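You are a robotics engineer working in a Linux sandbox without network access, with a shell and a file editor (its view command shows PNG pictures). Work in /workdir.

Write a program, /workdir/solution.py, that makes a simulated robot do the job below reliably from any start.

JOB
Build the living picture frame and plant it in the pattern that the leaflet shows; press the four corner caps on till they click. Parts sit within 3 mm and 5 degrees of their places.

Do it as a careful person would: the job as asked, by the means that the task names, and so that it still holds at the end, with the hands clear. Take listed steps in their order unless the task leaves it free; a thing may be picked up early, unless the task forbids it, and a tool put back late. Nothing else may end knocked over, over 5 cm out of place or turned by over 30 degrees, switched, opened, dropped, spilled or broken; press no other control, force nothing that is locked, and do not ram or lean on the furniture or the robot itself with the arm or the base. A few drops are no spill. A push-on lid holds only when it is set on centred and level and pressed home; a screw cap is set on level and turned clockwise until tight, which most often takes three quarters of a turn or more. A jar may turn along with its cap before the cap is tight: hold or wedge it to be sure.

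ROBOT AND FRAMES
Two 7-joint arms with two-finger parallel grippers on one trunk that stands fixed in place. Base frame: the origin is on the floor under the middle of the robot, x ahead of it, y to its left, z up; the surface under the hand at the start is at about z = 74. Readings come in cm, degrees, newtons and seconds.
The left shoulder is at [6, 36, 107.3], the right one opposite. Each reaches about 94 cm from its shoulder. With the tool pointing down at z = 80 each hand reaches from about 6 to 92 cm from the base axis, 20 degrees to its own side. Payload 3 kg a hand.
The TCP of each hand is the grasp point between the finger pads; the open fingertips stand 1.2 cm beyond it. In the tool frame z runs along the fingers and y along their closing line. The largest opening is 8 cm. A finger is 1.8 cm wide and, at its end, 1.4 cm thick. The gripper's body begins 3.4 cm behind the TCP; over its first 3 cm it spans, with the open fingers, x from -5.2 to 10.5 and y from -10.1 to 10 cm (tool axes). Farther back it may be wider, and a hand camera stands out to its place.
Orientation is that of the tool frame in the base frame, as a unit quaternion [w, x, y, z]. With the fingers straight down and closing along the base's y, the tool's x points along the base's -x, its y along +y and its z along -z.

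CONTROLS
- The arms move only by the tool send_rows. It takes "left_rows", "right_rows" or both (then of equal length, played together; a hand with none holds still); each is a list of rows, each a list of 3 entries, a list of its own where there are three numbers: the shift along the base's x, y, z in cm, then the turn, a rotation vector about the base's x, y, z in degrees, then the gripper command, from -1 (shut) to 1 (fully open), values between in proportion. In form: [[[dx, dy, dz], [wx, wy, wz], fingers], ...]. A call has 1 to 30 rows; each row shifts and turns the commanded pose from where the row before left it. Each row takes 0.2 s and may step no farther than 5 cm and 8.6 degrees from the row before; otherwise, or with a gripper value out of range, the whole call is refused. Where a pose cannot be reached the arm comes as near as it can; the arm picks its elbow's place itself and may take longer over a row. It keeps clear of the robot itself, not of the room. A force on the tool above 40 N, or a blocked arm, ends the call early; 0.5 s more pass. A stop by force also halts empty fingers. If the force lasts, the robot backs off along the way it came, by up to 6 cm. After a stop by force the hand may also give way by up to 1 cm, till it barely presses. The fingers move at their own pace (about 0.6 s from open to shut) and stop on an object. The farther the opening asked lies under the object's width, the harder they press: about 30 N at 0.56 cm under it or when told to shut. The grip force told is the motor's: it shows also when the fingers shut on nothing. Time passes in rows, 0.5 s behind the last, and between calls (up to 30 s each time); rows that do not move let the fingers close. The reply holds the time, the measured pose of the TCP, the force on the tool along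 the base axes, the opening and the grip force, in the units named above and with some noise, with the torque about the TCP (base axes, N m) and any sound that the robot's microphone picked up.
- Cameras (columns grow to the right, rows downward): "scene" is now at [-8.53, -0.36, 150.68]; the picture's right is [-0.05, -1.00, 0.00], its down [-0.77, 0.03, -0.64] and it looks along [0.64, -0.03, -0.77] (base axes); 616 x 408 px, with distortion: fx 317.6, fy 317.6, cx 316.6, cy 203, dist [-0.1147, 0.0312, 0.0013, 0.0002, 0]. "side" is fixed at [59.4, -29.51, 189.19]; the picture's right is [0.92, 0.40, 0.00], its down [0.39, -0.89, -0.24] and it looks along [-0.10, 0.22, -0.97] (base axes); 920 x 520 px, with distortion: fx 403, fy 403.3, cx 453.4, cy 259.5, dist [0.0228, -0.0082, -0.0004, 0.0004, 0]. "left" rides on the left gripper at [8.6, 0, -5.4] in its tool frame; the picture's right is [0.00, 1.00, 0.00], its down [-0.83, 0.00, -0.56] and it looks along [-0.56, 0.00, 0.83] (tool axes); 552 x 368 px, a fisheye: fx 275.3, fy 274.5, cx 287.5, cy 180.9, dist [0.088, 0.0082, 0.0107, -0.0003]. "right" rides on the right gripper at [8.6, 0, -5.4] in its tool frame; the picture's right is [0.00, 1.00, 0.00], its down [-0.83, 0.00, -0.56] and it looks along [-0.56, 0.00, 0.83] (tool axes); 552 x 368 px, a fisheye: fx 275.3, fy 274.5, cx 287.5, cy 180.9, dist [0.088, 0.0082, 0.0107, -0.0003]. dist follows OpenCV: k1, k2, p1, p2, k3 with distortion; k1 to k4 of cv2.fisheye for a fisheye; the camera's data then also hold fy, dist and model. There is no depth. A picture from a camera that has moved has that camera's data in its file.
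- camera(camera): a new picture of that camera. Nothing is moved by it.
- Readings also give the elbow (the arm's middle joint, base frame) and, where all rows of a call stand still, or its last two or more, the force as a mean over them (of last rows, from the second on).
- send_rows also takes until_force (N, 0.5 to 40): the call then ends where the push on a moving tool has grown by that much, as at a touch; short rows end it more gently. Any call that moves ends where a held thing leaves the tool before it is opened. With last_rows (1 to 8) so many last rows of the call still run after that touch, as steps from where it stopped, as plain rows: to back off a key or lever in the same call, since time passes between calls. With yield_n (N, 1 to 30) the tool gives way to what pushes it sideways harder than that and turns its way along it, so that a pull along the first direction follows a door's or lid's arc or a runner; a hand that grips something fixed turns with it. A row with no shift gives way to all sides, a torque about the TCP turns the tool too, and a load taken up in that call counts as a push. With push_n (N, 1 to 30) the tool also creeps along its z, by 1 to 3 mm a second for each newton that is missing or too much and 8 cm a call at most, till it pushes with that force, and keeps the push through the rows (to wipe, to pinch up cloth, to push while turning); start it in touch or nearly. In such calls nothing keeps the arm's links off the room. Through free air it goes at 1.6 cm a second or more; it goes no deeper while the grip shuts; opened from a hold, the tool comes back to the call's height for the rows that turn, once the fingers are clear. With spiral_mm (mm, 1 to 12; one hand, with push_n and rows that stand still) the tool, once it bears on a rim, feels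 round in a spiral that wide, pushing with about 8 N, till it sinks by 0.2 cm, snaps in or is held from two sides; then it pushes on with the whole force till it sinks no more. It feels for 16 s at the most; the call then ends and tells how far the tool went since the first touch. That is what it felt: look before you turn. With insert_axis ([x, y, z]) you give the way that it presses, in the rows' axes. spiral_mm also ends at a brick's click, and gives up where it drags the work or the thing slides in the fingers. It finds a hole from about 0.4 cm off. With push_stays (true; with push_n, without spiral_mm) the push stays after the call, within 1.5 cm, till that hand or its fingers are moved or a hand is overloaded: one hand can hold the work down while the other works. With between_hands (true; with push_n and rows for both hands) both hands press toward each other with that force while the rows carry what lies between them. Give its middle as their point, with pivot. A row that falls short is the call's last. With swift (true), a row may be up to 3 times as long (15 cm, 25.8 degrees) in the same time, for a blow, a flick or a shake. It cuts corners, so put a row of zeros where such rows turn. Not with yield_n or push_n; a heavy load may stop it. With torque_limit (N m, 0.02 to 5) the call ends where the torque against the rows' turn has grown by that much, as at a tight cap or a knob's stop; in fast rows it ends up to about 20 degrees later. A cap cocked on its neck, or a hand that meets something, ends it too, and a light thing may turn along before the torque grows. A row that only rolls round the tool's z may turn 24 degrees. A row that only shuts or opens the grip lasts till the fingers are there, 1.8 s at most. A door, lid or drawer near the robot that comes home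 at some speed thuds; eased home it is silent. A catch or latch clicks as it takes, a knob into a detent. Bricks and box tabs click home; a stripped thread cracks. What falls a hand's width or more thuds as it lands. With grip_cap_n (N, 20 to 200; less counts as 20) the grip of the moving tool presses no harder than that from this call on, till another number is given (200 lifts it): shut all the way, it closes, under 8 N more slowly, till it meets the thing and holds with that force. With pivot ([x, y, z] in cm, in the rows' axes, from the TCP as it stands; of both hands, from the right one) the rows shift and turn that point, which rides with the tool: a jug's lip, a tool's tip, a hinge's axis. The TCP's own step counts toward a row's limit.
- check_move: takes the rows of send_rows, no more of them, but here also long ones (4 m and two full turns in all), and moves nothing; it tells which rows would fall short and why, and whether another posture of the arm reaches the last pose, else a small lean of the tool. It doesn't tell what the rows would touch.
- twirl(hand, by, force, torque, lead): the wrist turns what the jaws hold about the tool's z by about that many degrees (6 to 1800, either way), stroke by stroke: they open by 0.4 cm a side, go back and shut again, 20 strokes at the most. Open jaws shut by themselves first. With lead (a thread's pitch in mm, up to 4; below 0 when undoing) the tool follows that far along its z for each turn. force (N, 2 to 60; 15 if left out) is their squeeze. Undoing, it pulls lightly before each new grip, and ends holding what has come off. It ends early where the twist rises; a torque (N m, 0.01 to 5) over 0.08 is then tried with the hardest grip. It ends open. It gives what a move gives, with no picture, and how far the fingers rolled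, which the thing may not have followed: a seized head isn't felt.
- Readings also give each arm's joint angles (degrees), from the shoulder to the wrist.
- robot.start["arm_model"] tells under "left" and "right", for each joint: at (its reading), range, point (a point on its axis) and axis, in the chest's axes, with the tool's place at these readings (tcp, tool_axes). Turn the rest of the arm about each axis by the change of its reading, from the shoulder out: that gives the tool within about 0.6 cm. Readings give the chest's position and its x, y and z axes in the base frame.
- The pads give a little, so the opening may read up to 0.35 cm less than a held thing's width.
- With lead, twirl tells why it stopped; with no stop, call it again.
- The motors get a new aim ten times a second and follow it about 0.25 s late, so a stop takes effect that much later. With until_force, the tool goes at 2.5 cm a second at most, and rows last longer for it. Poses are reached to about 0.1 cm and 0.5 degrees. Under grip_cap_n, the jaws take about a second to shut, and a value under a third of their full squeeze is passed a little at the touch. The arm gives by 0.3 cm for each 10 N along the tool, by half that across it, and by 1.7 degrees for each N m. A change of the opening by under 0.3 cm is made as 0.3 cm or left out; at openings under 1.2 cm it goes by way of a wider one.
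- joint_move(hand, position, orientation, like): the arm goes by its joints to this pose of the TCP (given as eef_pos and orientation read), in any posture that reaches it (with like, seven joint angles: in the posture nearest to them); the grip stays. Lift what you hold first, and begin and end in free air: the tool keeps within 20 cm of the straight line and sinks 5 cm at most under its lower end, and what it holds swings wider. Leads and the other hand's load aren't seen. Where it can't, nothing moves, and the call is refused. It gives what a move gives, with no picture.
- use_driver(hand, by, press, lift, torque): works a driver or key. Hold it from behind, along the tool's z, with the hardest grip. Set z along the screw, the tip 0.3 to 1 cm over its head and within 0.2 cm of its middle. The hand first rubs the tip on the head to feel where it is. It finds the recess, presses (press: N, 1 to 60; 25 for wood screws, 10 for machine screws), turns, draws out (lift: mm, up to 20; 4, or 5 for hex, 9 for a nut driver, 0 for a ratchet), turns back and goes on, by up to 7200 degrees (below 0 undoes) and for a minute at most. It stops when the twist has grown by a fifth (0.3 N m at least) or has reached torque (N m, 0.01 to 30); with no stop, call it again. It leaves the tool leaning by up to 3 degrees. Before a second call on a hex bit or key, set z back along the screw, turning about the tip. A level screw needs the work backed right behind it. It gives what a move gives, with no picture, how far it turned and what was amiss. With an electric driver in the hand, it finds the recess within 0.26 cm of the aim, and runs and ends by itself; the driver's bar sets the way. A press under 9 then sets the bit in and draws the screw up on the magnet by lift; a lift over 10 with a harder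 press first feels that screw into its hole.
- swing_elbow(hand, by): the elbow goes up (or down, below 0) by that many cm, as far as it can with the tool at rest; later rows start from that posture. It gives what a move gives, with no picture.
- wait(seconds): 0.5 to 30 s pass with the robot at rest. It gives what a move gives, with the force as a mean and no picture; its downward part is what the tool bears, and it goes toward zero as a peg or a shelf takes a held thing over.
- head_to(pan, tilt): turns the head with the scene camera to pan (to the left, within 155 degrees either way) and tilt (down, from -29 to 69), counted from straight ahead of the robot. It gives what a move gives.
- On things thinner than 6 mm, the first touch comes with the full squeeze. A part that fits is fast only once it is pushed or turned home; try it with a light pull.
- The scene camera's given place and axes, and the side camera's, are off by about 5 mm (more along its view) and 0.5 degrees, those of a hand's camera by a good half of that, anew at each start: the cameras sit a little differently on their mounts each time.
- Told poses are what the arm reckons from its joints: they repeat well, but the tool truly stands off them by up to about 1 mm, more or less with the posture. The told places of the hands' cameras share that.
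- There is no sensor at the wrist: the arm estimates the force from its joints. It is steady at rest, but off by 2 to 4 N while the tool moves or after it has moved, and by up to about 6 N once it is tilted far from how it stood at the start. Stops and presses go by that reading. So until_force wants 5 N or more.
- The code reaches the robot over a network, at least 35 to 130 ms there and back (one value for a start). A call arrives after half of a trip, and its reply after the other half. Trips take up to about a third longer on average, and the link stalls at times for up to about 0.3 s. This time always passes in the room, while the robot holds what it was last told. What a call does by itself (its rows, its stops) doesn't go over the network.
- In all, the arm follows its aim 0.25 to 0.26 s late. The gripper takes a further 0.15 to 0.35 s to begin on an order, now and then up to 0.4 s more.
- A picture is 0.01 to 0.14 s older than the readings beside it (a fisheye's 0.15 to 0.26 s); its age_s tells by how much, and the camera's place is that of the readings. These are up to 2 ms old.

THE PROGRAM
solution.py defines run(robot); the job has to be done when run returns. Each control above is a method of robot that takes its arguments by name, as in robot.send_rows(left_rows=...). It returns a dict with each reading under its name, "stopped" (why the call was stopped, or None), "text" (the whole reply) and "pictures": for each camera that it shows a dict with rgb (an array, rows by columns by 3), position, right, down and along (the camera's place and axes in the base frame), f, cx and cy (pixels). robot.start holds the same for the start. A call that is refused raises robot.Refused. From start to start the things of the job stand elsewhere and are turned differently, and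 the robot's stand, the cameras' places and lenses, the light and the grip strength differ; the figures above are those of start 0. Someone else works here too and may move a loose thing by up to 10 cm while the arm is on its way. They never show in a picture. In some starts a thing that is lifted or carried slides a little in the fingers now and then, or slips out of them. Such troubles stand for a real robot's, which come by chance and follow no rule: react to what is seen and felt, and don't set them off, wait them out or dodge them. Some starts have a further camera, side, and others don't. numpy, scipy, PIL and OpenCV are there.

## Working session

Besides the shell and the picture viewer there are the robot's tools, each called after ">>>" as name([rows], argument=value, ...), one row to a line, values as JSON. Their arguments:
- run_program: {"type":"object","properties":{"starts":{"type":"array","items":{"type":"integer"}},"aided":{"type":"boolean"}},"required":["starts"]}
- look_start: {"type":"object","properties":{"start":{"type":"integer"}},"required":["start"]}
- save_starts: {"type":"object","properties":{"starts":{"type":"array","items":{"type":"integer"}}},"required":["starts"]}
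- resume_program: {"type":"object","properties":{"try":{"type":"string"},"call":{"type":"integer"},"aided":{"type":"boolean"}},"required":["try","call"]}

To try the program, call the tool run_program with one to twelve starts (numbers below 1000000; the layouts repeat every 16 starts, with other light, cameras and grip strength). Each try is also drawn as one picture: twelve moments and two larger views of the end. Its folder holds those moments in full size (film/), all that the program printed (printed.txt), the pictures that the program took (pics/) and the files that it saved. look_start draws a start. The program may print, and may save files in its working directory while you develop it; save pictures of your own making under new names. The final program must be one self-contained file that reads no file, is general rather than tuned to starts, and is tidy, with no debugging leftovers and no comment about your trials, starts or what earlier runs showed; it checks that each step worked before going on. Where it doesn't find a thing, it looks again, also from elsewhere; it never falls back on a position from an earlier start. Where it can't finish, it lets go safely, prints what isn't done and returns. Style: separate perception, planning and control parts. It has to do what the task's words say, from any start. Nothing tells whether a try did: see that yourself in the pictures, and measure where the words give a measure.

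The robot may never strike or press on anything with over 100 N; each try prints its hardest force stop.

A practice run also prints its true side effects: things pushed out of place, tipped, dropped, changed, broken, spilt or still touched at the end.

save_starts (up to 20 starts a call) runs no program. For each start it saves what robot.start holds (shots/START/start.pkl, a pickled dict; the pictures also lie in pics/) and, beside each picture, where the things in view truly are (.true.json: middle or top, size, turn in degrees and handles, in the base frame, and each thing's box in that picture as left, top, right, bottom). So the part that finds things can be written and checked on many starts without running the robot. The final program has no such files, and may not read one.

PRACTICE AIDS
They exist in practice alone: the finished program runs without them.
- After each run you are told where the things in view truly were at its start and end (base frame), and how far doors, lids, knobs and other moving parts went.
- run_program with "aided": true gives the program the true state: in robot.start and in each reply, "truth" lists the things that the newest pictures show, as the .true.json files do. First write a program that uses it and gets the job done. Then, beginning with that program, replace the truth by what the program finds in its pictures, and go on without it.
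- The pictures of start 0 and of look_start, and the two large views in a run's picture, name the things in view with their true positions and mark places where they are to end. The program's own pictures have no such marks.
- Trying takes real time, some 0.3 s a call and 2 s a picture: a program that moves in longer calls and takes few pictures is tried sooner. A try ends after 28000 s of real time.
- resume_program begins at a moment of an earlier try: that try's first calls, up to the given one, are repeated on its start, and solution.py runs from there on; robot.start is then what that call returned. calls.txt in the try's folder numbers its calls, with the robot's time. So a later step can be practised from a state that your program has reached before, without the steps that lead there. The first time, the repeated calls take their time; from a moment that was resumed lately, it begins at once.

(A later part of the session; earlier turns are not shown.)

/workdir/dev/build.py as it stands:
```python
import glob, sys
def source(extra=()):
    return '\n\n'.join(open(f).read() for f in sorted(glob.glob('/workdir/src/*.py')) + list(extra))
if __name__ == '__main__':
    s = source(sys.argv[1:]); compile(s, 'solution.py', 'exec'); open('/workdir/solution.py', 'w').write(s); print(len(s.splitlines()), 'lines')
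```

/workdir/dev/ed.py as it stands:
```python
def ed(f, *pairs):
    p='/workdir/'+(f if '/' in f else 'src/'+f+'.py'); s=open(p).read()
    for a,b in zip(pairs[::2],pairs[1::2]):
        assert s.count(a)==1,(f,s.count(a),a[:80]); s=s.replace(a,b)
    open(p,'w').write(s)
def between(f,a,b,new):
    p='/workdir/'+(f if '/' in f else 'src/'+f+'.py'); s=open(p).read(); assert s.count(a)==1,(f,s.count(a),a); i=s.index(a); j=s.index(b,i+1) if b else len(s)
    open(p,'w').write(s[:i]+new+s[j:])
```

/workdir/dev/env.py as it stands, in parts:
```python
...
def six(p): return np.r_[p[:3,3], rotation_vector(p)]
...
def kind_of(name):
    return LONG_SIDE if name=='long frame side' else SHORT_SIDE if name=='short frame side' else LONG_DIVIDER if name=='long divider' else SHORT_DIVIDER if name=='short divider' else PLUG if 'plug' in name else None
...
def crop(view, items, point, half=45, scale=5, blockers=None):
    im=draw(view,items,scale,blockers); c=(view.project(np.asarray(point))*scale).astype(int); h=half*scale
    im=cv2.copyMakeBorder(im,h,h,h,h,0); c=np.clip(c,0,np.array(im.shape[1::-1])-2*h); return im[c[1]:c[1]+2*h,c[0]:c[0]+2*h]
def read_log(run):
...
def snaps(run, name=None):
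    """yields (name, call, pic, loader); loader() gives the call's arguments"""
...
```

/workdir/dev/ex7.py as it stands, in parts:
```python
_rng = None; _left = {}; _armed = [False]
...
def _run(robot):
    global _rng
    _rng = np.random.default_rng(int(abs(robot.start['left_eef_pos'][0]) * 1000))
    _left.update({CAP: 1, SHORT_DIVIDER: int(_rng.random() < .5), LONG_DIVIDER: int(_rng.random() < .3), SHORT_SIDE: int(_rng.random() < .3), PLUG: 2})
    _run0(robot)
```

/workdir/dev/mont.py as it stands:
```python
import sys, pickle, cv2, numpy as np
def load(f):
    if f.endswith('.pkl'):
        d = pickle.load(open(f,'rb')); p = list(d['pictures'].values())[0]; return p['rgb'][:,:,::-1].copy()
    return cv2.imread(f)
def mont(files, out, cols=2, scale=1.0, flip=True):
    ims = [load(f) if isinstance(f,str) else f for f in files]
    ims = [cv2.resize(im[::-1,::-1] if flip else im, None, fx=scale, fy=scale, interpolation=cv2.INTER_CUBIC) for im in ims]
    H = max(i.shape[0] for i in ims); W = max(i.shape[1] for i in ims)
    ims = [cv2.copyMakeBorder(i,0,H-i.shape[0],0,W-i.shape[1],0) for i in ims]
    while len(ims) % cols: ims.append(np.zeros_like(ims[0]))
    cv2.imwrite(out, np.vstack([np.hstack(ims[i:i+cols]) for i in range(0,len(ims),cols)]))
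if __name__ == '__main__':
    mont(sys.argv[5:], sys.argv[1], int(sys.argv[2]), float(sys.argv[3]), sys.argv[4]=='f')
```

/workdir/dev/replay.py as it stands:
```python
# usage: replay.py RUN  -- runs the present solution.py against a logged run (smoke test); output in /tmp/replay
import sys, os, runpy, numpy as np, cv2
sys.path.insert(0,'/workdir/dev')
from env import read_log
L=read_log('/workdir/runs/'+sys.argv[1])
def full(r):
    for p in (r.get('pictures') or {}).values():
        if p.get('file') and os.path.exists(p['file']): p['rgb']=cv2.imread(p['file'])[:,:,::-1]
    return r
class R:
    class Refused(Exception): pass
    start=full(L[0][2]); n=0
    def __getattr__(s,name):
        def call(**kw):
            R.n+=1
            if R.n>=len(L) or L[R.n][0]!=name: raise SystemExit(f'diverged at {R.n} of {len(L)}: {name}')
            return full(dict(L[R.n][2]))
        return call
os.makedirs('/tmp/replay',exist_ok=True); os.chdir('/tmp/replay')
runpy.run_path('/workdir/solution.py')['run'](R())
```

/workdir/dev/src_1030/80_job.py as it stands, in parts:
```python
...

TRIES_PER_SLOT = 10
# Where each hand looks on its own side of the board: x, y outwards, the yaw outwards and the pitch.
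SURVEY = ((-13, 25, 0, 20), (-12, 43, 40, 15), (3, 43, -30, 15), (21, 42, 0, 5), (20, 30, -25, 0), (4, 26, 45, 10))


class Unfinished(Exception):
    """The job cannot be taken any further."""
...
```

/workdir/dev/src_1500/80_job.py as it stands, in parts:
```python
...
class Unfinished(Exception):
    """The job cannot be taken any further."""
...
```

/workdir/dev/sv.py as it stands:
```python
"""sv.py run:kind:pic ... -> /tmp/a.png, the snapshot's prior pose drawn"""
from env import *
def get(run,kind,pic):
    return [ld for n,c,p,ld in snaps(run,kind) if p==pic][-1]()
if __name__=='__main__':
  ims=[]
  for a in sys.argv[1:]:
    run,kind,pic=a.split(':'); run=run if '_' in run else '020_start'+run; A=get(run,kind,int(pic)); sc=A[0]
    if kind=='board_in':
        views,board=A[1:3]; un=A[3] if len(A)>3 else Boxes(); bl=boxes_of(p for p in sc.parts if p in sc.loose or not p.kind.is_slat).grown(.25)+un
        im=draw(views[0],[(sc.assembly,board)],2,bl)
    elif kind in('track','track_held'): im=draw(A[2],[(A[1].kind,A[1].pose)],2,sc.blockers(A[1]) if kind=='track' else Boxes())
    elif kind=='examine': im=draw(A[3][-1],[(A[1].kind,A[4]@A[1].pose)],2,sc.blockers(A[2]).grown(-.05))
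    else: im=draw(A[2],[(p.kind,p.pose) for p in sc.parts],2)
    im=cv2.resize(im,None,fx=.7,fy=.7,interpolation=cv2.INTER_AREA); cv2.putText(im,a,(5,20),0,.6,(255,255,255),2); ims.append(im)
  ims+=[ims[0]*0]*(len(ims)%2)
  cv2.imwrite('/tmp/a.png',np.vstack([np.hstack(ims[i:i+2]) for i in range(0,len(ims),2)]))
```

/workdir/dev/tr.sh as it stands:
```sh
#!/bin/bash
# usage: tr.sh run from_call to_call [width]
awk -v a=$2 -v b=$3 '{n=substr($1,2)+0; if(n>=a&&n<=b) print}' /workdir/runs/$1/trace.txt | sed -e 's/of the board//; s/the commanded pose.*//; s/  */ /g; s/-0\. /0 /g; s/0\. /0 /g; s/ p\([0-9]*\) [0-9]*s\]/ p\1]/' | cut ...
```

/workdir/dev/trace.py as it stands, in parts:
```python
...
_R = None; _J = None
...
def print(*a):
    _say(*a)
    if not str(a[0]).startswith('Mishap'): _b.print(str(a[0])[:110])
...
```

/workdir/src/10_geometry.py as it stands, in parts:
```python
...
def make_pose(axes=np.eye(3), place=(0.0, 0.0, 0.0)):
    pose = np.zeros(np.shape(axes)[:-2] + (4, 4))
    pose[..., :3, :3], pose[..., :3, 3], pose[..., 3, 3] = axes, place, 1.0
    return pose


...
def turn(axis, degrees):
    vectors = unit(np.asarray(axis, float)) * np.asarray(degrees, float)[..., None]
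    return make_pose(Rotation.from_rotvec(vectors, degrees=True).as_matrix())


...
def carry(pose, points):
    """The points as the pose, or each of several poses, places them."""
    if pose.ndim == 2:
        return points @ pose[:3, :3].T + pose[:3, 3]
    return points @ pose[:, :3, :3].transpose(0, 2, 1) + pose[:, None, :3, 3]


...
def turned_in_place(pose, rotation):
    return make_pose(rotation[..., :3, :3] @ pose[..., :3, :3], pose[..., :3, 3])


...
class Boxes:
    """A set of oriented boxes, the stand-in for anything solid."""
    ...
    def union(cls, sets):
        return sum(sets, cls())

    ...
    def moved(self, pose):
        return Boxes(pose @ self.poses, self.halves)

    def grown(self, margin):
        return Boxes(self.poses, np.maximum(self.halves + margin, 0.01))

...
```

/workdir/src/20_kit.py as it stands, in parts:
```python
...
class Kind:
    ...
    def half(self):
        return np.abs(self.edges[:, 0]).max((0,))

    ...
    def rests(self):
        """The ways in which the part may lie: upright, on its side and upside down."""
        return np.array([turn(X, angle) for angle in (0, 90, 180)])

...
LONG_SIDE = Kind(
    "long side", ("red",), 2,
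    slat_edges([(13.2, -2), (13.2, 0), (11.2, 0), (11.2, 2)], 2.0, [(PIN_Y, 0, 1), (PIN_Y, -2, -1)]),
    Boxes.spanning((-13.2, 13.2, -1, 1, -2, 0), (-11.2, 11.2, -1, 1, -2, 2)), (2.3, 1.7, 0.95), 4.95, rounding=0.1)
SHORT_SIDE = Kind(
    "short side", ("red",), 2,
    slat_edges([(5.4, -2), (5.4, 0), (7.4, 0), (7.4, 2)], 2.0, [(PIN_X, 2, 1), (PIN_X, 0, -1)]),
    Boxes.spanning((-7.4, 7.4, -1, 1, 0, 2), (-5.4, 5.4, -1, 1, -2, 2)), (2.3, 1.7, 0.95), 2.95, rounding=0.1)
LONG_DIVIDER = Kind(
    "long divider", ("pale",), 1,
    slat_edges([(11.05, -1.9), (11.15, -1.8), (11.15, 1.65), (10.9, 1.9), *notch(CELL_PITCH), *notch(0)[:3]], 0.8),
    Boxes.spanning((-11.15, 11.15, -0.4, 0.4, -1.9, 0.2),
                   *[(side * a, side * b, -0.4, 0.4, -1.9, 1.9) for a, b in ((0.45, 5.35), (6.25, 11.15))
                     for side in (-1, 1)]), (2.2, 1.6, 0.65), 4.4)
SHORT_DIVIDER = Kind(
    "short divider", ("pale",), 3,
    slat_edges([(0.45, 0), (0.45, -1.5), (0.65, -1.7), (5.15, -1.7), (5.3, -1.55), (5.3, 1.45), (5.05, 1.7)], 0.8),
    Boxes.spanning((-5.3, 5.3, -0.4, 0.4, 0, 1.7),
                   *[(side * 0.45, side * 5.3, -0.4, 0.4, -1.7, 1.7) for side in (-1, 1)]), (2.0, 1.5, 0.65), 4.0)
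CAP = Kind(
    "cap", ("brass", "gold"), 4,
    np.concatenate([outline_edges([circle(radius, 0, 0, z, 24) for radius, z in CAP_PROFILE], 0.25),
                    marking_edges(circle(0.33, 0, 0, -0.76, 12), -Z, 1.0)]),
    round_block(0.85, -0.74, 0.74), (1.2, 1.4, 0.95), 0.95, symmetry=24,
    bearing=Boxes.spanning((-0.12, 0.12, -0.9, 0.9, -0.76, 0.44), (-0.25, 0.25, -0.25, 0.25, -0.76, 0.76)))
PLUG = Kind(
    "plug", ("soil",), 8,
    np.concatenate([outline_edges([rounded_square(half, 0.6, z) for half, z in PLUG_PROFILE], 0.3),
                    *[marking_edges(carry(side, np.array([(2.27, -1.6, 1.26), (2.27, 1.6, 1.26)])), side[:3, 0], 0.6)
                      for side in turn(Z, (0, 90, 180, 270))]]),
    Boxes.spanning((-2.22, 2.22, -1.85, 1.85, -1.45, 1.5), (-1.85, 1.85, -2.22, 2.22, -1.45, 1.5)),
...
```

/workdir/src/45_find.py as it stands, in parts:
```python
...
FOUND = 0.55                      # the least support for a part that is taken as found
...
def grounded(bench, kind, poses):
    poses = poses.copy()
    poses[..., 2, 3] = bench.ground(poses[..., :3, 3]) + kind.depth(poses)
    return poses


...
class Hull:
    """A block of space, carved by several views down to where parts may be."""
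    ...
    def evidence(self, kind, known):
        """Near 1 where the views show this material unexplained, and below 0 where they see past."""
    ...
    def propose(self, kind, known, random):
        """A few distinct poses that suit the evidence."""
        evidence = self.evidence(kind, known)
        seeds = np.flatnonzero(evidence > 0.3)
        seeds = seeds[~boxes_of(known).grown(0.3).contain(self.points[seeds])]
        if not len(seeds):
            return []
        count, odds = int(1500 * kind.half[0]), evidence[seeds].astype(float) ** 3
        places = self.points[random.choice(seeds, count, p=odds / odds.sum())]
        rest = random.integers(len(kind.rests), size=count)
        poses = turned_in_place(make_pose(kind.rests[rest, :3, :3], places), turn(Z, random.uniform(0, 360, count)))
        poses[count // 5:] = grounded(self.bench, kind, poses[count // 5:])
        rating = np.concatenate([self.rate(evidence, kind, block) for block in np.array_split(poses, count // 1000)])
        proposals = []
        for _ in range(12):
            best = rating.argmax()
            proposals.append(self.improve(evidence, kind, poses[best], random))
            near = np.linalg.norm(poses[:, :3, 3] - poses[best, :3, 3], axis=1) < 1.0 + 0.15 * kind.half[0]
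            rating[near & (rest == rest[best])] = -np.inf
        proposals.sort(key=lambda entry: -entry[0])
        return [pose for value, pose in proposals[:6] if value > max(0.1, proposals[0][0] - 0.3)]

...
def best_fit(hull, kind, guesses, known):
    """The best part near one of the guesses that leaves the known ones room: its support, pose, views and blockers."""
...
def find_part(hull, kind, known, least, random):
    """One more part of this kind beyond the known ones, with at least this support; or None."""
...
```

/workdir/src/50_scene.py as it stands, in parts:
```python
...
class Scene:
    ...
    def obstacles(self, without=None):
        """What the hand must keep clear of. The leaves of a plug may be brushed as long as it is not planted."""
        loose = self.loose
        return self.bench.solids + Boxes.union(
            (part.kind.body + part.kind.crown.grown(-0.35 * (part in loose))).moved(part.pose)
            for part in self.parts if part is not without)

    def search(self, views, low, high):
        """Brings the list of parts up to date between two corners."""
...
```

```bash
cd /workdir/dev; python3 - <<'E'
from ed import *
ed('50_scene','''        """What the hand must keep clear of. The leaves of a plug may be brushed as long as it is not planted."""
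        loose = self.loose
        return self.bench.solids + Boxes.union(
            (part.kind.body + part.kind.crown.grown(-0.35 * (part in loose))).moved(part.pose)
''','''        """What the hand must keep clear of. It may brush the leaves of loose plugs, and all to get at a toppled part."""
        brushed = self.parts if without and without.tilt > 30 else self.loose
        return self.bench.solids + Boxes.union(
            (part.kind.body + part.kind.crown.grown(-0.35 * (part in brushed))).moved(part.pose)
''')
E
python3 u6.py 0 > /tmp/o1.txt 2>&1 & cd /workdir/dev; sleep 1; python3 u6.py 1; wait; cat /tmp/o1.txt; ./tr.sh 033_start70 95 200 170 | head -40; ./tr.sh 033_start66 95 200 170 | head -30
```

```text
033_start64 133 [('blue', [-2.8, -2.8, 4.4], 65)] -> ('Transfer', True, False, ['r c9.2 o4.3 g[2.2, 2.1, -0.0] tilt 31>25 goal t90']) 2s
033_start65 134 [('gold', [-0.2, 6.2, 5.8], 45)] -> ('Transfer', True, True, ['l c2.8 o6.7 g[-0.0, -0.6, 1.8] tilt 25>20 goal t0']) 0s
033_start66 170 [('blue', [-2.6, -2.6, 4.4], 74)] -> ('Transfer', True, False, ['l c8.1 o4.3 g[2.2, 2.0, -0.0] tilt 31>15 goal t90']) 2s
033_start68 172 [('blue', [-2.9, -2.2, 4.7], 91)] -> ('Transfer', True, False, ['l c7.0 o5.2 g[2.2, 2.0, -0.0] tilt 28>15 goal t90']) 2s
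033_start72 105 [('purple', [3.1, 7.9, 4.4], 84)] -> ('Transfer', True, False, ['l c6.2 o5.2 g[2.2, 2.0, -0.0] tilt 20>15 goal t90']) 1s
033_start64 107 [('gold', [2.7, -2.7, 2.4], 49)] -> ('Press', True, True, []) 0s
033_start64 171 [('blue', [-2.8, -2.4, 4.4], 80)] -> ('Transfer', True, False, ['r c8.2 o5.2 g[2.1, -2.2, -0.0] tilt 30>25 goal t90']) 1s
033_start66 131 [('blue', [-2.5, -2.6, 4.4], 74)] -> ('Transfer', True, False, ['l c7.8 o4.3 g[2.2, 2.0, -0.0] tilt 30>15 goal t90']) 1s
033_start68 141 [('blue', [-2.7, -1.7, 5.4], 83)] -> ('Transfer', True, False, ['l c7.6 o5.2 g[2.2, 2.0, -0.0] tilt 35>15 goal t90']) 2s
033_start70 178 [('purple', [2.1, 5.1, 6.3], 40)] -> ('Transfer', True, True, ['l c2.8 o6.7 g[-0.0, -0.3, 1.8] tilt 30>10 goal t0']) 0s
[97 p24] lined [ 0.04 -0.01] [ 0.24 0.01 -0.12]
[98 p24] rise 4.05 [ 0.02 -0.01] F [-1.1 0.3 -2. ]
[101 p25] held [ 0 0.01 -0.08 0.1 -0.03 -0.08] sup 0.90
[103 p25] rise 0.05 [0.2 0.03] F [0.4 0 0.1]
[109 p26] board [0.07 0.03 0.04] 0.91 [ 0.01 0.02 -0.01]
[109 p26] examine True 1 [0.02 0.02 0 ] [0.03 0.18]
[109 p26] PLAN 1.5s long side [65.1, -14.0, 77.0] t0 -> long side at x -6.5, y 0.0 r c1.1 o4.2 k0 g[7.7, -0.0, 0.9] yaw 0>90 tilt 0>0
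[113 p27] track True [ 0.02 -0.01 -0.02 -0.06 0.11 -0.01] sup 0.96
[118 p27] hold 1.98
[123 p28] held [0 0.01 -0.11 0.04 0.43 -0.12] sup 0.89
[127 p29] held [ 0.01 0.01 -0.04 0.02 0.14 0.02] sup 0.92
[127 p29] board [0.06 0.03 0.03] 0.83 [0.09 0.06 0.03]
[131 p29] lined [-0.07 -0.05] [-0.06 0.15 0.28]
[132 p29] rise 4.13 [-0.03 -0.09] F [ 1.8 0.6 -0.3]
[134 p30] held [ 0 0 -0.03 0.05 -0.03 -0.03] sup 0.95
[136 p30] rise -0.03 [-0.14 -0.01] F [0.6 0.5 0.2]
[142 p31] board [-0.03 0.04 -0.05] 0.87 [0.15 0.09 0.06]
[142 p31] examine True 1 [-0.01 -0.07 0 ] [0.07 0.19]
[142 p31] PLAN 0.9s short side [71.6, -25.0, 77.0] t0 -> short side at x 0.0, y 12.3 r c1.9 o4.2 k0 g[2.3, -0.0, 0.9] yaw 0>0 tilt 10>10
[145 p32] track True [ 0.04 0.01 -0.01 0.01 0.05 0.04] sup 0.99
[150 p32] hold 1.98
[155 p32] INJECT short side [-4.57 -5.37 13.43]
[155 p32] Mishap: dropped on purpose.
[170 p36] board [0 0 0.] 0.91 [0.12 0.13 0.01]
[170 p36] among 3.9s [ 0.02 -0.11 -0.3 ]
[170 p36] examine True 4 [-0.06 -0.02 0.02] [0.06 0.35]
[170 p36] examine True 4 [-0.02 -0.03 0 ] [0.04 0.25]
[170 p36] examine False 4 [-0.07 -0.08 0 ] [0.11 0.21]
[170 p36] search 1.9s dropped [] new [] missing ['short side'] MB 278
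[172 p36] elbow right 28.5 28.4
[179 p38] elbow right 28.3 28.3
[183 p39] elbow right 23.7 23.7
[194 p42] elbow right 28.1 14.2
[98 p24] lined [ 0 -0.09] [-0.07 0.38 0.01]
[99 p24] rise 4.10 [-0.01 -0.03] F [-0.5 -0.3 0.7]
[101 p25] held [0 0 0 0.01 0.04 0.12] sup 0.93
[103 p25] rise 0.02 [0.25 0 ] F [-1.1 0.5 0.8]
[109 p26] board [0.12 0.01 0.06] 0.87 [-0.02 0.03 -0.02]
[109 p26] examine True 1 [ 0.07 0.04 0 ] [0.08 0.11]
[109 p26] PLAN 1.0s long side [60.0, -14.0, 76.9] t0 -> long side at x -6.5, y 0.0 r c1.1 o4.2 k0 g[-7.7, 0.0, 0.9] yaw -0>90 tilt 0>0
[112 p27] track True [ 0.02 0.03 -0.02 -0.03 -0.02 -0.04] sup 0.97
[117 p27] hold 1.98
[122 p28] held [ 0.02 0.01 -0.03 -0.06 -0.01 0.17] sup 0.89
[125 p29] held [ 0.01 0.01 -0.01 -0.02 -0.03 -0.01] sup 0.93
[125 p29] board [ 0.09 -0.02 0.07] 0.95 [0.1 0.04 0.04]
[129 p29] lined [0.06 0.01] [-0.06 0.42 -0.02]
[130 p29] rise 4.12 [0.03 0.02] F [-0.8 0.2 0.1]
[132 p30] held [ 0 0 -0.01 -0.05 0.01 -0.04] sup 0.92
[134 p30] rise 0.02 [-0.22 0.07] F [-0.5 -0.1 1.1]
[140 p31] board [-0.09 -0.01 -0.06] 0.90 [0.19 0.02 0.1 ]
[140 p31] examine True 1 [-0.01 -0.01 0 ] [0.02 0.27]
[140 p31] PLAN 1.0s short side [66.5, -30.2, 76.9] t0 -> short side at x 0.0, y 12.3 r c0.6 o4.2 k0 g[1.6, -0.0, 0.9] yaw -0>-0 tilt 10>10
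[143 p32] track True [-0.03 -0.01 -0.02 0.02 0.03 0.02] sup 0.99
[148 p32] hold 1.95
[153 p32] INJECT short side [-6.41 -1.76 13.13]
[153 p32] Mishap: dropped on purpose.
[167 p36] board [ 0 0 -0.] 0.89 [0.1 0.01 0.04]
[167 p36] among 4.0s [0 -0.02 0.07]
[167 p36] examine True 4 [-0.05 0.06 0.01] [0.08 0.18]
[167 p36] examine True 4 [-0.01 0.09 0 ] [0.09 0.08]
[167 p36] examine False 3 [-0.06 -0.04 -0.01] [0.07 0.2 ]
[167 p36] search 2.2s dropped [] new [] missing ['short side'] MB 279
[169 p36] elbow right 33.5 33.4
```

```bash
cd /workdir/dev; cat > u8.py <<'E'
from env import *
from sv import get
rows=[]
for run,pic in (('033_start70',36),('033_start66',36)):
    sc,views,lo,hi=get(run,'search',pic); L=read_log(run); pics=[r for n,kw,r in L if n=='camera']
    T=[t for t in pics[views[0].pic-1]['truth'] if t['name']=='short frame side']; t=min(T,key=lambda t:np.linalg.norm(t['centre']-sc.bench.board[:3,3])); print(t['centre'],t['tilt'],t['yaw'],sc.bench.board[:3,3])
    h=Hull(sc.bench,views,lo,hi); G=h.propose(SHORT_SIDE,sc.parts,np.random.default_rng(4))
    for g in G:
        s,p,*_=best_fit(h,SHORT_SIDE,[g],sc.parts); print('   ',six(g),'%.2f'%s,None if p is None else six(p))
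    rows.append(np.hstack([crop(v,[],t['centre'],140,1) for v in views[:4]]))
cv2.imwrite('/tmp/a.png',np.vstack(rows))
E
python3 u8.py; for r in 70 66; do grep -E "search|PLAN|Mishap" ../runs/033_start$r/trace.txt | sed -n 7,16p | cut -c1-190; done
```

```text
[64.3, 0.3, 80.6] 38 0.0 [67.21  5.58 76.15]
    [ 68.31   0.82  77.91  85.43  13.95 -23.12] 0.00 None
    [  66.29    0.16   78.7    -1.51 -163.6   -12.63] 0.00 None
    [ 68.01   0.99  77.97  88.04  14.22 -20.01] 0.00 None
    [  67.04    0.02   78.47    0.87 -171.04    0.42] 0.00 None
    [68.63  0.06 77.96  0.98  9.69 -1.25] 0.00 None
    [ 67.1    0.13  78.14 178.72  -4.94  -9.49] 0.00 None
[59.2, 3.8, 80.6] 38 0.0 [62.11  5.47 76.12]
    [  60.81    3.57   78.83  -22.96 -106.7  -118.95] 0.29 [  60.68    3.43   79.46  -23.42 -105.67 -112.32]
    [ 61.64   3.73  78.14 175.54   5.01  -5.67] 0.00 None
    [  62.07    3.61   78.13    3.88 -172.89    5.26] 0.00 None
    [  61.63    3.53   78.43  -10.9    -0.74 -179.54] 0.00 None
    [63.82  3.6  77.83  4.    5.36 -5.7 ] 0.00 None
    [  60.07    3.65   78.13   -2.7  -176.75  -10.22] 0.00 None
[170 p36 285s] search 1.9s dropped [] new [] missing ['short side'] MB 278
[206 p46 337s] search 4.7s dropped [] new [] missing ['short side'] MB 278
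[239 p56 387s] search 4.8s dropped [] new [] missing ['short side'] MB 278
[239 p56 387s] PLAN 0.3s short side [85.9, -25.4, 77.0] t0 -> short side at x 0.0, y 12.3 of the board r c6.2 o5.0 k14 g[-2.3, 0.0, 0.9] yaw -78>-0 tilt 17>10
[272 p61 443s] PLAN 0.0s None
[287 p65 469s] search 2.0s dropped [] new [] missing ['short side'] MB 278
[318 p75 516s] search 5.6s dropped [] new ['short side [64.3, 0.4, 80.7] t38'] missing [] MB 278
[318 p75 516s] PLAN 0.6s short side [64.3, 0.4, 80.7] t38 -> short side at x 0.0, y -12.3 of the board l c1.4 o4.2 k0 g[1.8, -0.0, 1.0] yaw -0>-0 tilt 18>20
[361 p84 585s] Mishap: the short side at x 0.0, y -12.3 of the board does not sit in its place.
[375 p88 609s] search 1.4s dropped [] new ['short side [67.2, -6.6, 78.1] t0'] missing [] MB 278
[167 p36 282s] search 2.2s dropped [] new [] missing ['short side'] MB 279
[204 p46 336s] search 4.3s dropped [] new ['short side [59.2, 3.7, 80.6] t38'] missing [] MB 279
[204 p46 336s] PLAN 0.5s short side [59.2, 3.7, 80.6] t38 -> short side at x 0.0, y 12.3 of the board l c1.5 o4.2 k0 g[0.9, -0.0, 0.9] yaw -0>0 tilt 28>10
[239 p52 392s] PLAN 0.3s short side [81.1, -36.4, 76.9] t0 -> short side at x 0.0, y -12.3 of the board r c0.5 o4.2 k0 g[1.4, -0.0, 0.9] yaw -72>0 tilt 0>0
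[274 p57 442s] PLAN 5.1s cap [57.7, -10.5, 75.7] t0 -> cap at x 6.4, y 12.2 of the board l c4.0 o4.0 k0 g[-0.1, 0.1, 0.8] yaw -99>30 tilt 10>10
[289 p58 477s] Mishap: dropped on purpose.
[304 p62 496s] search 1.4s dropped [] new ['cap [63.0, 11.8, 76.9] t0'] missing [] MB 279
[304 p62 496s] PLAN 2.1s cap [63.0, 11.8, 76.9] t0 -> cap at x 6.4, y 12.2 of the board l c1.4 o4.0 k0 g[-0.2, 0.1, 0.8] yaw 25>-15 tilt 0>0
[329 p64 540s] PLAN 3.9s cap [66.6, -23.9, 75.7] t0 -> cap at x 6.4, y -12.2 of the board r c1.3 o4.0 k0 g[0.0, -0.0, 0.8] yaw 5>30 tilt 0>0
[358 p66 584s] PLAN 3.0s cap [61.4, -26.7, 75.7] t0 -> cap at x -6.4, y 12.2 of the board r c1.3 o4.0 k0 g[-0.0, -0.0, 0.8] yaw 8>45 tilt 0>0
```

View /tmp/a.png

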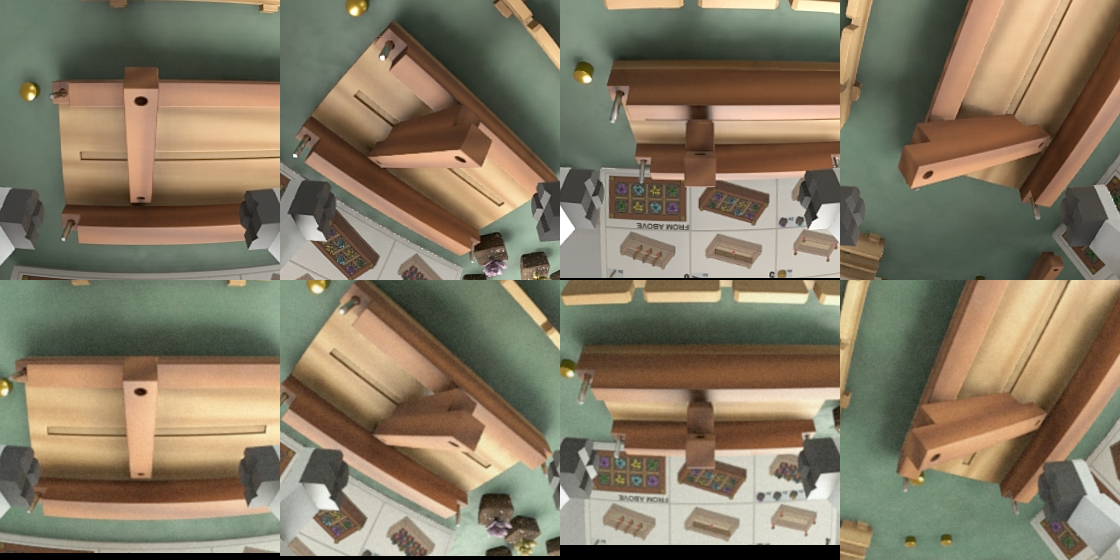

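```bash
cd /workdir/dev; python3 - <<'E'
from ed import *
ed('45_find','''        count, odds = int(1500 * kind.half[0]), evidence[seeds].astype(float) ** 3
        places = self.points[random.choice(seeds, count, p=odds / odds.sum())]
        rest = random.integers(len(kind.rests), size=count)
        poses = turned_in_place(make_pose(kind.rests[rest, :3, :3], places), turn(Z, random.uniform(0, 360, count)))
        poses[count // 5:] = grounded(self.bench, kind, poses[count // 5:])
''','''        count, odds = int(2000 * kind.half[0]), evidence[seeds].astype(float) ** 3
        places = self.points[random.choice(seeds, count, p=odds / odds.sum())]
        rest, aloft = random.integers(len(kind.rests), size=count), random.random(count) < 0.4
        leans = aloft * random.normal(size=count) * 350 / (7 + kind.half[0])
        attitudes = turn(Z, random.uniform(0, 360, count)) @ turn(Y, leans) @ kind.rests[rest]
        poses = make_pose(attitudes[:, :3, :3], places)
        poses[~aloft] = grounded(self.bench, kind, poses[~aloft])
''')
E
cat > u9.py <<'E'
from env import *
from sv import get
for run,pic in (('033_start70',36),('033_start70',46),('033_start70',56),('033_start70',65),('033_start66',36)):
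    sc,views,lo,hi=get(run,'search',pic); h=Hull(sc.bench,views,lo,hi); out=[]
    for s in range(5):
        p=find_part(h,SHORT_SIDE,sc.parts,FOUND,np.random.default_rng(s)); out.append(p and round(p.tilt))
    print(run,pic,out)
E
python3 u9.py
```

```text
033_start70 36 [37, 37, 37, 37, 37]
033_start70 46 [38, 38, 38, 38, 38]
033_start70 56 [38, 38, 38, 38, 38]
033_start70 65 [38, 38, 38, 38, 38]
033_start66 36 [37, 37, 37, 37, 37]
```

```bash
cd /workdir/dev; cat > sreg.py <<'E'
"""re-run all search snaps; compare the new parts with the truth and with what the run found"""
from env import *
import sys,re
for run in sorted(os.path.basename(r) for a in sys.argv[1:] for r in glob.glob(f'/workdir/runs/{a}*')):
    L=read_log(run); pics=[r for n,kw,r in L if n=='camera']; out=[]
    logged=[l for l in open(f'/workdir/runs/{run}/trace.txt') if '] search' in l]
    for (n,c,p,ld),line in zip(snaps(run,'search'),logged):
        sc,views,lo,hi=ld(); old=list(sc.parts); t0=time.time(); sc.search(views,lo,hi)
        was=len(re.findall(r' t\d+',line.split(' new ')[1])); new=[q for q in sc.parts if q not in old]; bad=[]
        T=[t for v in views for t in pics[v.pic-1].get('truth') or []]
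        for q in new:
            own=[t for t in T if kind_of(t['name']) is q.kind]
            if not own: continue
            d=min(np.linalg.norm(carry(q.pose,Z*1.43*(q.kind is PLUG))-t['centre']) for t in own)
            if d>.5: bad.append(f'{q.kind.name} d{d:.1f} t{q.tilt:.0f}')
        out.append(f'p{p}:{len(new)}'+(f'(was {was})' if was!=len(new) else '')+(f' BAD{bad}' if bad else '')+(' %.0fs'%(time.time()-t0) if p<30 else ''))
    print(run,' | '.join(out),flush=True)
E
python3 sreg.py 032_start3 032_start4 032_start55 031_start1 > /tmp/o1.txt 2>&1 & cd /workdir/dev; python3 sreg.py 032_start56 032_start59 032_start6 029_start73 029_start57 028_start63; wait; cat /tmp/o1.txt
```

```text
028_start63 p21:12 19s | p21:8 8s
029_start73 p21:12 23s | p21:8 9s | p53:1 | p58:1 | p96:1 | p101:1
032_start56 p21:12 19s | p21:8 9s | p43:1 | p113:1
032_start59 p21:13 24s | p21:7 9s | p90:1 | p107:1
032_start60 p21:12 21s | p21:8 11s
032_start69 p21:12 21s | p21:8 10s | p77:1 | p97:1 | p109:1 | p122:1
031_start107 p21:13 22s | p21:7 9s
031_start155 p21:13 22s | p21:7 9s | p36:1 | p53:1 | p96:1 | p103:1
032_start32 p21:12 18s | p21:8 9s | p76:1 | p96:1
032_start41 p21:12 27s | p21:8 9s | p49:1 | p53:1 | p57:0 | p62:1 | p67:1 | p72:1 | p78:1 | p84:1 | p90:1 | p95:1 | p100:1 | p106:1 | p114:1 | p146:1 | p169:1 | p187:1 | p198:1
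032_start44 p21:12 21s | p21:8 10s | p75:1
032_start55 p21:12 27s | p21:8 9s | p46:1 | p79:1 | p88:1 | p123:1 | p134:1
```

```bash
cd /workdir/dev; grep -E "PLAN|Mishap" ../runs/032_start41/trace.txt | sed -n 5,62p | sed -e 's/of the board//' | cut -c1-175
```

```text
[208 p42 341s] PLAN 0.6s cap [87.8, -29.4, 75.7] t0 -> cap at x 6.4, y 12.2  r c8.5 o4.0 k0 g[-0.0, -0.0, 1.0] yaw 4>30 tilt 30>30
[234 p44 380s] PLAN 0.3s cap [91.2, -35.3, 75.7] t0 -> cap at x 6.4, y -12.2  r c7.5 o4.0 k0 g[0.0, 0.0, 1.0] yaw -5>30 tilt 30>30
[260 p46 419s] PLAN 11.2s None
[296 p57 485s] PLAN 0.8s cap [52.2, -45.6, 74.7] t0 -> cap at x -6.4, y 12.2  r c2.7 o4.0 k0 g[-0.1, -0.2, 0.8] yaw 86>45 tilt 0>0
[308 p58 513s] Mishap: the cap slipped out of the fingers.
[322 p62 532s] PLAN 3.0s cap [52.3, -25.8, 75.8] t90 -> None r c7.8 o4.0 k0 g[0.0, 0.9, 0.5] yaw -21>135 tilt 30>30
[330 p63 551s] Mishap: the fingers did not close on the cap.
[345 p67 572s] PLAN 2.8s cap [61.2, -23.4, 75.8] t90 -> None r c7.6 o4.0 k0 g[0.0, 0.9, 0.5] yaw 27>135 tilt 30>30
[358 p68 596s] Mishap: the cap slipped out of the fingers.
[374 p72 616s] PLAN 3.6s cap [58.8, -23.1, 75.7] t147 -> None r c4.0 o4.0 k0 g[-0.5, 0.5, -0.8] yaw 42>45 tilt 7>20
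[408 p78 670s] PLAN 3.8s cap [63.1, -20.9, 75.6] t180 -> None r c8.5 o4.0 k0 g[0.4, -0.0, -0.9] yaw -67>-0 tilt 40>20
[440 p84 727s] PLAN 4.1s cap [64.7, -20.3, 75.6] t180 -> None r c8.5 o4.0 k0 g[0.2, 0.4, -0.9] yaw -60>-0 tilt 40>20
[474 p90 788s] PLAN 3.5s cap [64.6, -20.3, 75.7] t180 -> None r c8.5 o4.0 k0 g[-0.4, 0.0, -0.9] yaw -59>-0 tilt 40>20
[484 p91 811s] Mishap: the cap slipped out of the fingers.
[499 p95 832s] PLAN 3.6s cap [64.5, -19.9, 75.6] t180 -> None r c8.9 o4.0 k0 g[-0.5, -0.5, -1.0] yaw -75>45 tilt 50>10
[510 p96 859s] Mishap: the cap slipped out of the fingers.
[524 p100 878s] PLAN 3.3s cap [66.9, -17.9, 75.8] t90 -> None r c11.8 o4.0 k0 g[-0.0, -1.0, 0.3] yaw 15>-45 tilt 30>30
[556 p106 934s] PLAN 1.5s cap [64.2, -20.8, 75.6] t0 -> cap at x -6.4, y 12.2  r c2.2 o4.0 k0 g[0.1, -0.1, 0.8] yaw 22>45 tilt 10>10
[582 p108 974s] PLAN 3.5s cap [90.5, -45.8, 74.7] t0 -> None r c10.1 o4.0 k0 g[0.2, -0.0, 1.8] yaw -8>-23 tilt 25>25
[613 p114 1027s] PLAN 0.6s cap [77.7, -32.3, 75.6] t0 -> cap at x -6.4, y -12.2  r c1.4 o4.0 k0 g[0.0, -0.0, 0.8] yaw 3>15 tilt 0>0
[638 p116 1065s] PLAN 0.9s long divider [56.5, 0.6, 76.8] t0 -> long divider at x 0.0, y 0.0  l c0.6 o3.0 k0 g[3.5, -0.0, 0.9] yaw -90>-90 tilt 0>0
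[666 p120 1110s] PLAN 1.1s short divider [59.4, -31.0, 76.6] t0 -> short divider at x 0.0, y 0.0  r c0.9 o3.0 k0 g[2.1, -0.0, 0.9] yaw -0>-0 tilt 0>0
[699 p125 1163s] PLAN 0.7s short divider [59.4, -40.0, 76.6] t0 -> short divider at x 0.0, y 5.8  r c1.5 o3.0 k0 g[2.3, -0.0, 0.9] yaw -0>-0 tilt 10>10
[731 p130 1214s] PLAN 0.4s short divider [59.4, -35.5, 76.6] t0 -> short divider at x 0.0, y -5.8  r c0.6 o3.0 k0 g[2.1, 0.0, 0.9] yaw -0>-0 tilt 0>0
[759 p134 1257s] PLAN 0.2s purple plug [76.1, 21.4, 76.4] t0 -> purple plug at x 2.9, y 8.7  l c0.8 o6.7 k0 g[0.0, 0.0, 1.8] yaw -63>-0 tilt 0>0
[791 p140 1305s] PLAN 0.2s blue plug [61.8, 44.3, 76.4] t0 -> blue plug at x 2.9, y 2.9  l c1.4 o6.7 k0 g[0.3, -0.0, 1.8] yaw -4>-90 tilt 10>10
[804 p142 1326s] Mishap: the plug slipped out of the fingers.
[818 p146 1346s] PLAN 0.2s blue plug [64.5, 36.5, 76.4] t0 -> blue plug at x 2.9, y 2.9  l c1.6 o6.7 k0 g[-0.0, 0.0, 1.8] yaw -36>-90 tilt 0>0
[846 p151 1387s] PLAN 0.2s gold plug [83.3, 32.5, 76.4] t0 -> gold plug at x 2.9, y -2.9  l c2.3 o6.7 k0 g[-0.3, 0.0, 1.8] yaw -0>-90 tilt 10>10
[874 p156 1428s] PLAN 0.2s green plug [61.5, 22.4, 76.4] t0 -> green plug at x 2.9, y -8.7  l c4.3 o6.7 k0 g[0.6, -0.0, 1.8] yaw -90>-0 tilt 20>20
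[903 p161 1469s] PLAN 0.1s green plug [53.6, 41.8, 76.4] t0 -> green plug at x -2.9, y 8.7  l c0.7 o6.7 k0 g[-0.0, -0.0, 1.8] yaw -4>-0 tilt 0>0
[922 p164 1500s] Mishap: the green plug at x -2.9, y 8.7  may hang askew and has to be taken anew.
[929 p165 1509s] Mishap: the plug slipped out of the fingers.
[943 p169 1528s] PLAN 0.1s gold plug [73.2, 37.8, 76.4] t0 -> gold plug at x -2.9, y 2.9  l c0.7 o6.7 k0 g[-0.0, 0.0, 1.8] yaw -37>-0 tilt 0>0
[970 p174 1573s] PLAN 0.1s blue plug [90.1, 40.5, 76.4] t0 -> blue plug at x -2.9, y -2.9  l c5.4 o6.7 k0 g[0.0, 0.6, 1.8] yaw 26>-0 tilt 20>20
[998 p179 1614s] PLAN 0.1s purple plug [73.8, 47.2, 76.1] t15 -> purple plug at x -2.9, y -8.7  l c2.7 o6.7 k0 g[0.0, 0.3, 1.8] yaw 84>-0 tilt 5>10
[1020 p182 1650s] Mishap: the purple plug at x -2.9, y -8.7  may hang askew and has to be taken anew.
[1044 p187 1686s] PLAN 0.2s purple plug [63.9, 25.7, 76.4] t0 -> purple plug at x -2.9, y -8.7  l c2.5 o6.7 k0 g[-0.0, -0.3, 1.8] yaw -15>-0 tilt 10>10
[1072 p192 1726s] PLAN 1.5s green plug [61.2, 4.9, 77.4] t66 -> None l c8.9 o5.2 k0 g[0.0, 1.5, 0.1] yaw -141>-135 tilt 4>40
[1106 p198 1782s] PLAN 0.2s green plug [59.0, 0.9, 76.4] t0 -> green plug at x -2.9, y 8.7  l c2.4 o6.7 k0 g[0.0, 0.0, 1.8] yaw -49>-90 tilt 0>0
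```

```bash
cd /workdir; python3 - <<'E'
import sys; sys.path.insert(0,'dev')
from ed import *
ed('dev/ex7.py',"_left.update({CAP: 1, SHORT_DIVIDER: int(_rng.random() < .5), LONG_DIVIDER: int(_rng.random() < .3), SHORT_SIDE: int(_rng.random() < .3), PLUG: 2})",
"_left.update({CAP: 0, SHORT_DIVIDER: int(_rng.random() < .3), LONG_DIVIDER: int(_rng.random() < .25), SHORT_SIDE: int(_rng.random() < .25), LONG_SIDE: int(_rng.random() < .25), PLUG: 2})")
open('dev/ex7.py','a').write('''TRIES_PER_SLOT = 10
_plan0 = plan_next
def plan_next(*a):
    if _R.t > 2200: raise Unfinished('time is up')
    return _plan0(*a)
''')
E
python3 dev/build.py dev/trace.py; python3 dev/lint.py; python3 dev/replay.py 032_start60 | tail -3; python3 dev/build.py dev/trace.py dev/ex7.py
```

```text
2607 lines
unknown attrs set()
unused set()
unused local seat_cap {'slot'}
2638 lines
diverged at 427 of 656: send_rows
```

```bash
cd /workdir; tail -4 /tmp/replay/trace.txt | cut -c1-200; dev/tr.sh 032_start60 405 430 200; cat dev/replay.py
```

```text
[424 p65 627s]   board [-0.    0.01  0.  ] 0.83 [ 0.19 -0.01  0.31]
[424 p65 627s]   examine True 1 [-0.   -0.01  0.  ] [0.01 0.1 ]
[424 p65 627s] PLAN 0.3s purple plug [74.2, 25.7, 76.5] t0 -> purple plug at x 2.9, y 8.7 of the board l c0.8 o6.7 k0 g[-0.0, 0.0, 1.8] yaw 29>0 tilt 0>0
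[426 p65 634s] END cpu 63 MB 306
[409 p63] held [ 0.03 0.02 -0.01 0.16 -0.25 -0.01] sup 0.84
[413 p64] held [0 0.01 0.01 0.1 -0.34 0.06] sup 0.94
[413 p64] board [-0.01 0.02 -0.01] 0.82 [ 0.2 -0.03 0.32]
[417 p64] lined [-0.03 0.02] [ 0.16 -0.17 0.3 ]
[418 p64] rise 0.04 [0.04 0.03] F [-0.4 0 1.5]
[424 p65] board [0 0.01 0 ] 0.83 [ 0.19 -0.01 0.31]
[424 p65] examine True 1 [0 -0.01 0 ] [0.01 0.11]
[424 p65] PLAN 0.3s purple plug [69.7, 17.3, 76.4] t0 -> purple plug at x 2.9, y 8.7 l c0.8 o6.7 k0 g[0.0, 0.0, 1.8] yaw -1>0 tilt 0>0
[429 p66] track True [ 0.15 -0.04 0 -0.02 0.01 -0.06] sup 0.83
# usage: replay.py RUN  -- runs the present solution.py against a logged run (smoke test); output in /tmp/replay
import sys, os, runpy, numpy as np, cv2
sys.path.insert(0,'/workdir/dev')
from env import read_log
L=read_log('/workdir/runs/'+sys.argv[1])
def full(r):
    for p in (r.get('pictures') or {}).values():
        if p.get('file') and os.path.exists(p['file']): p['rgb']=cv2.imread(p['file'])[:,:,::-1]
    return r
class R:
    class Refused(Exception): pass
    start=full(L[0][2]); n=0
    def __getattr__(s,name):
        def call(**kw):
            R.n+=1
            if R.n>=len(L) or L[R.n][0]!=name: raise SystemExit(f'diverged at {R.n} of {len(L)}: {name}')
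            return full(dict(L[R.n][2]))
        return call
os.makedirs('/tmp/replay',exist_ok=True); os.chdir('/tmp/replay')
runpy.run_path('/workdir/solution.py')['run'](R())
```

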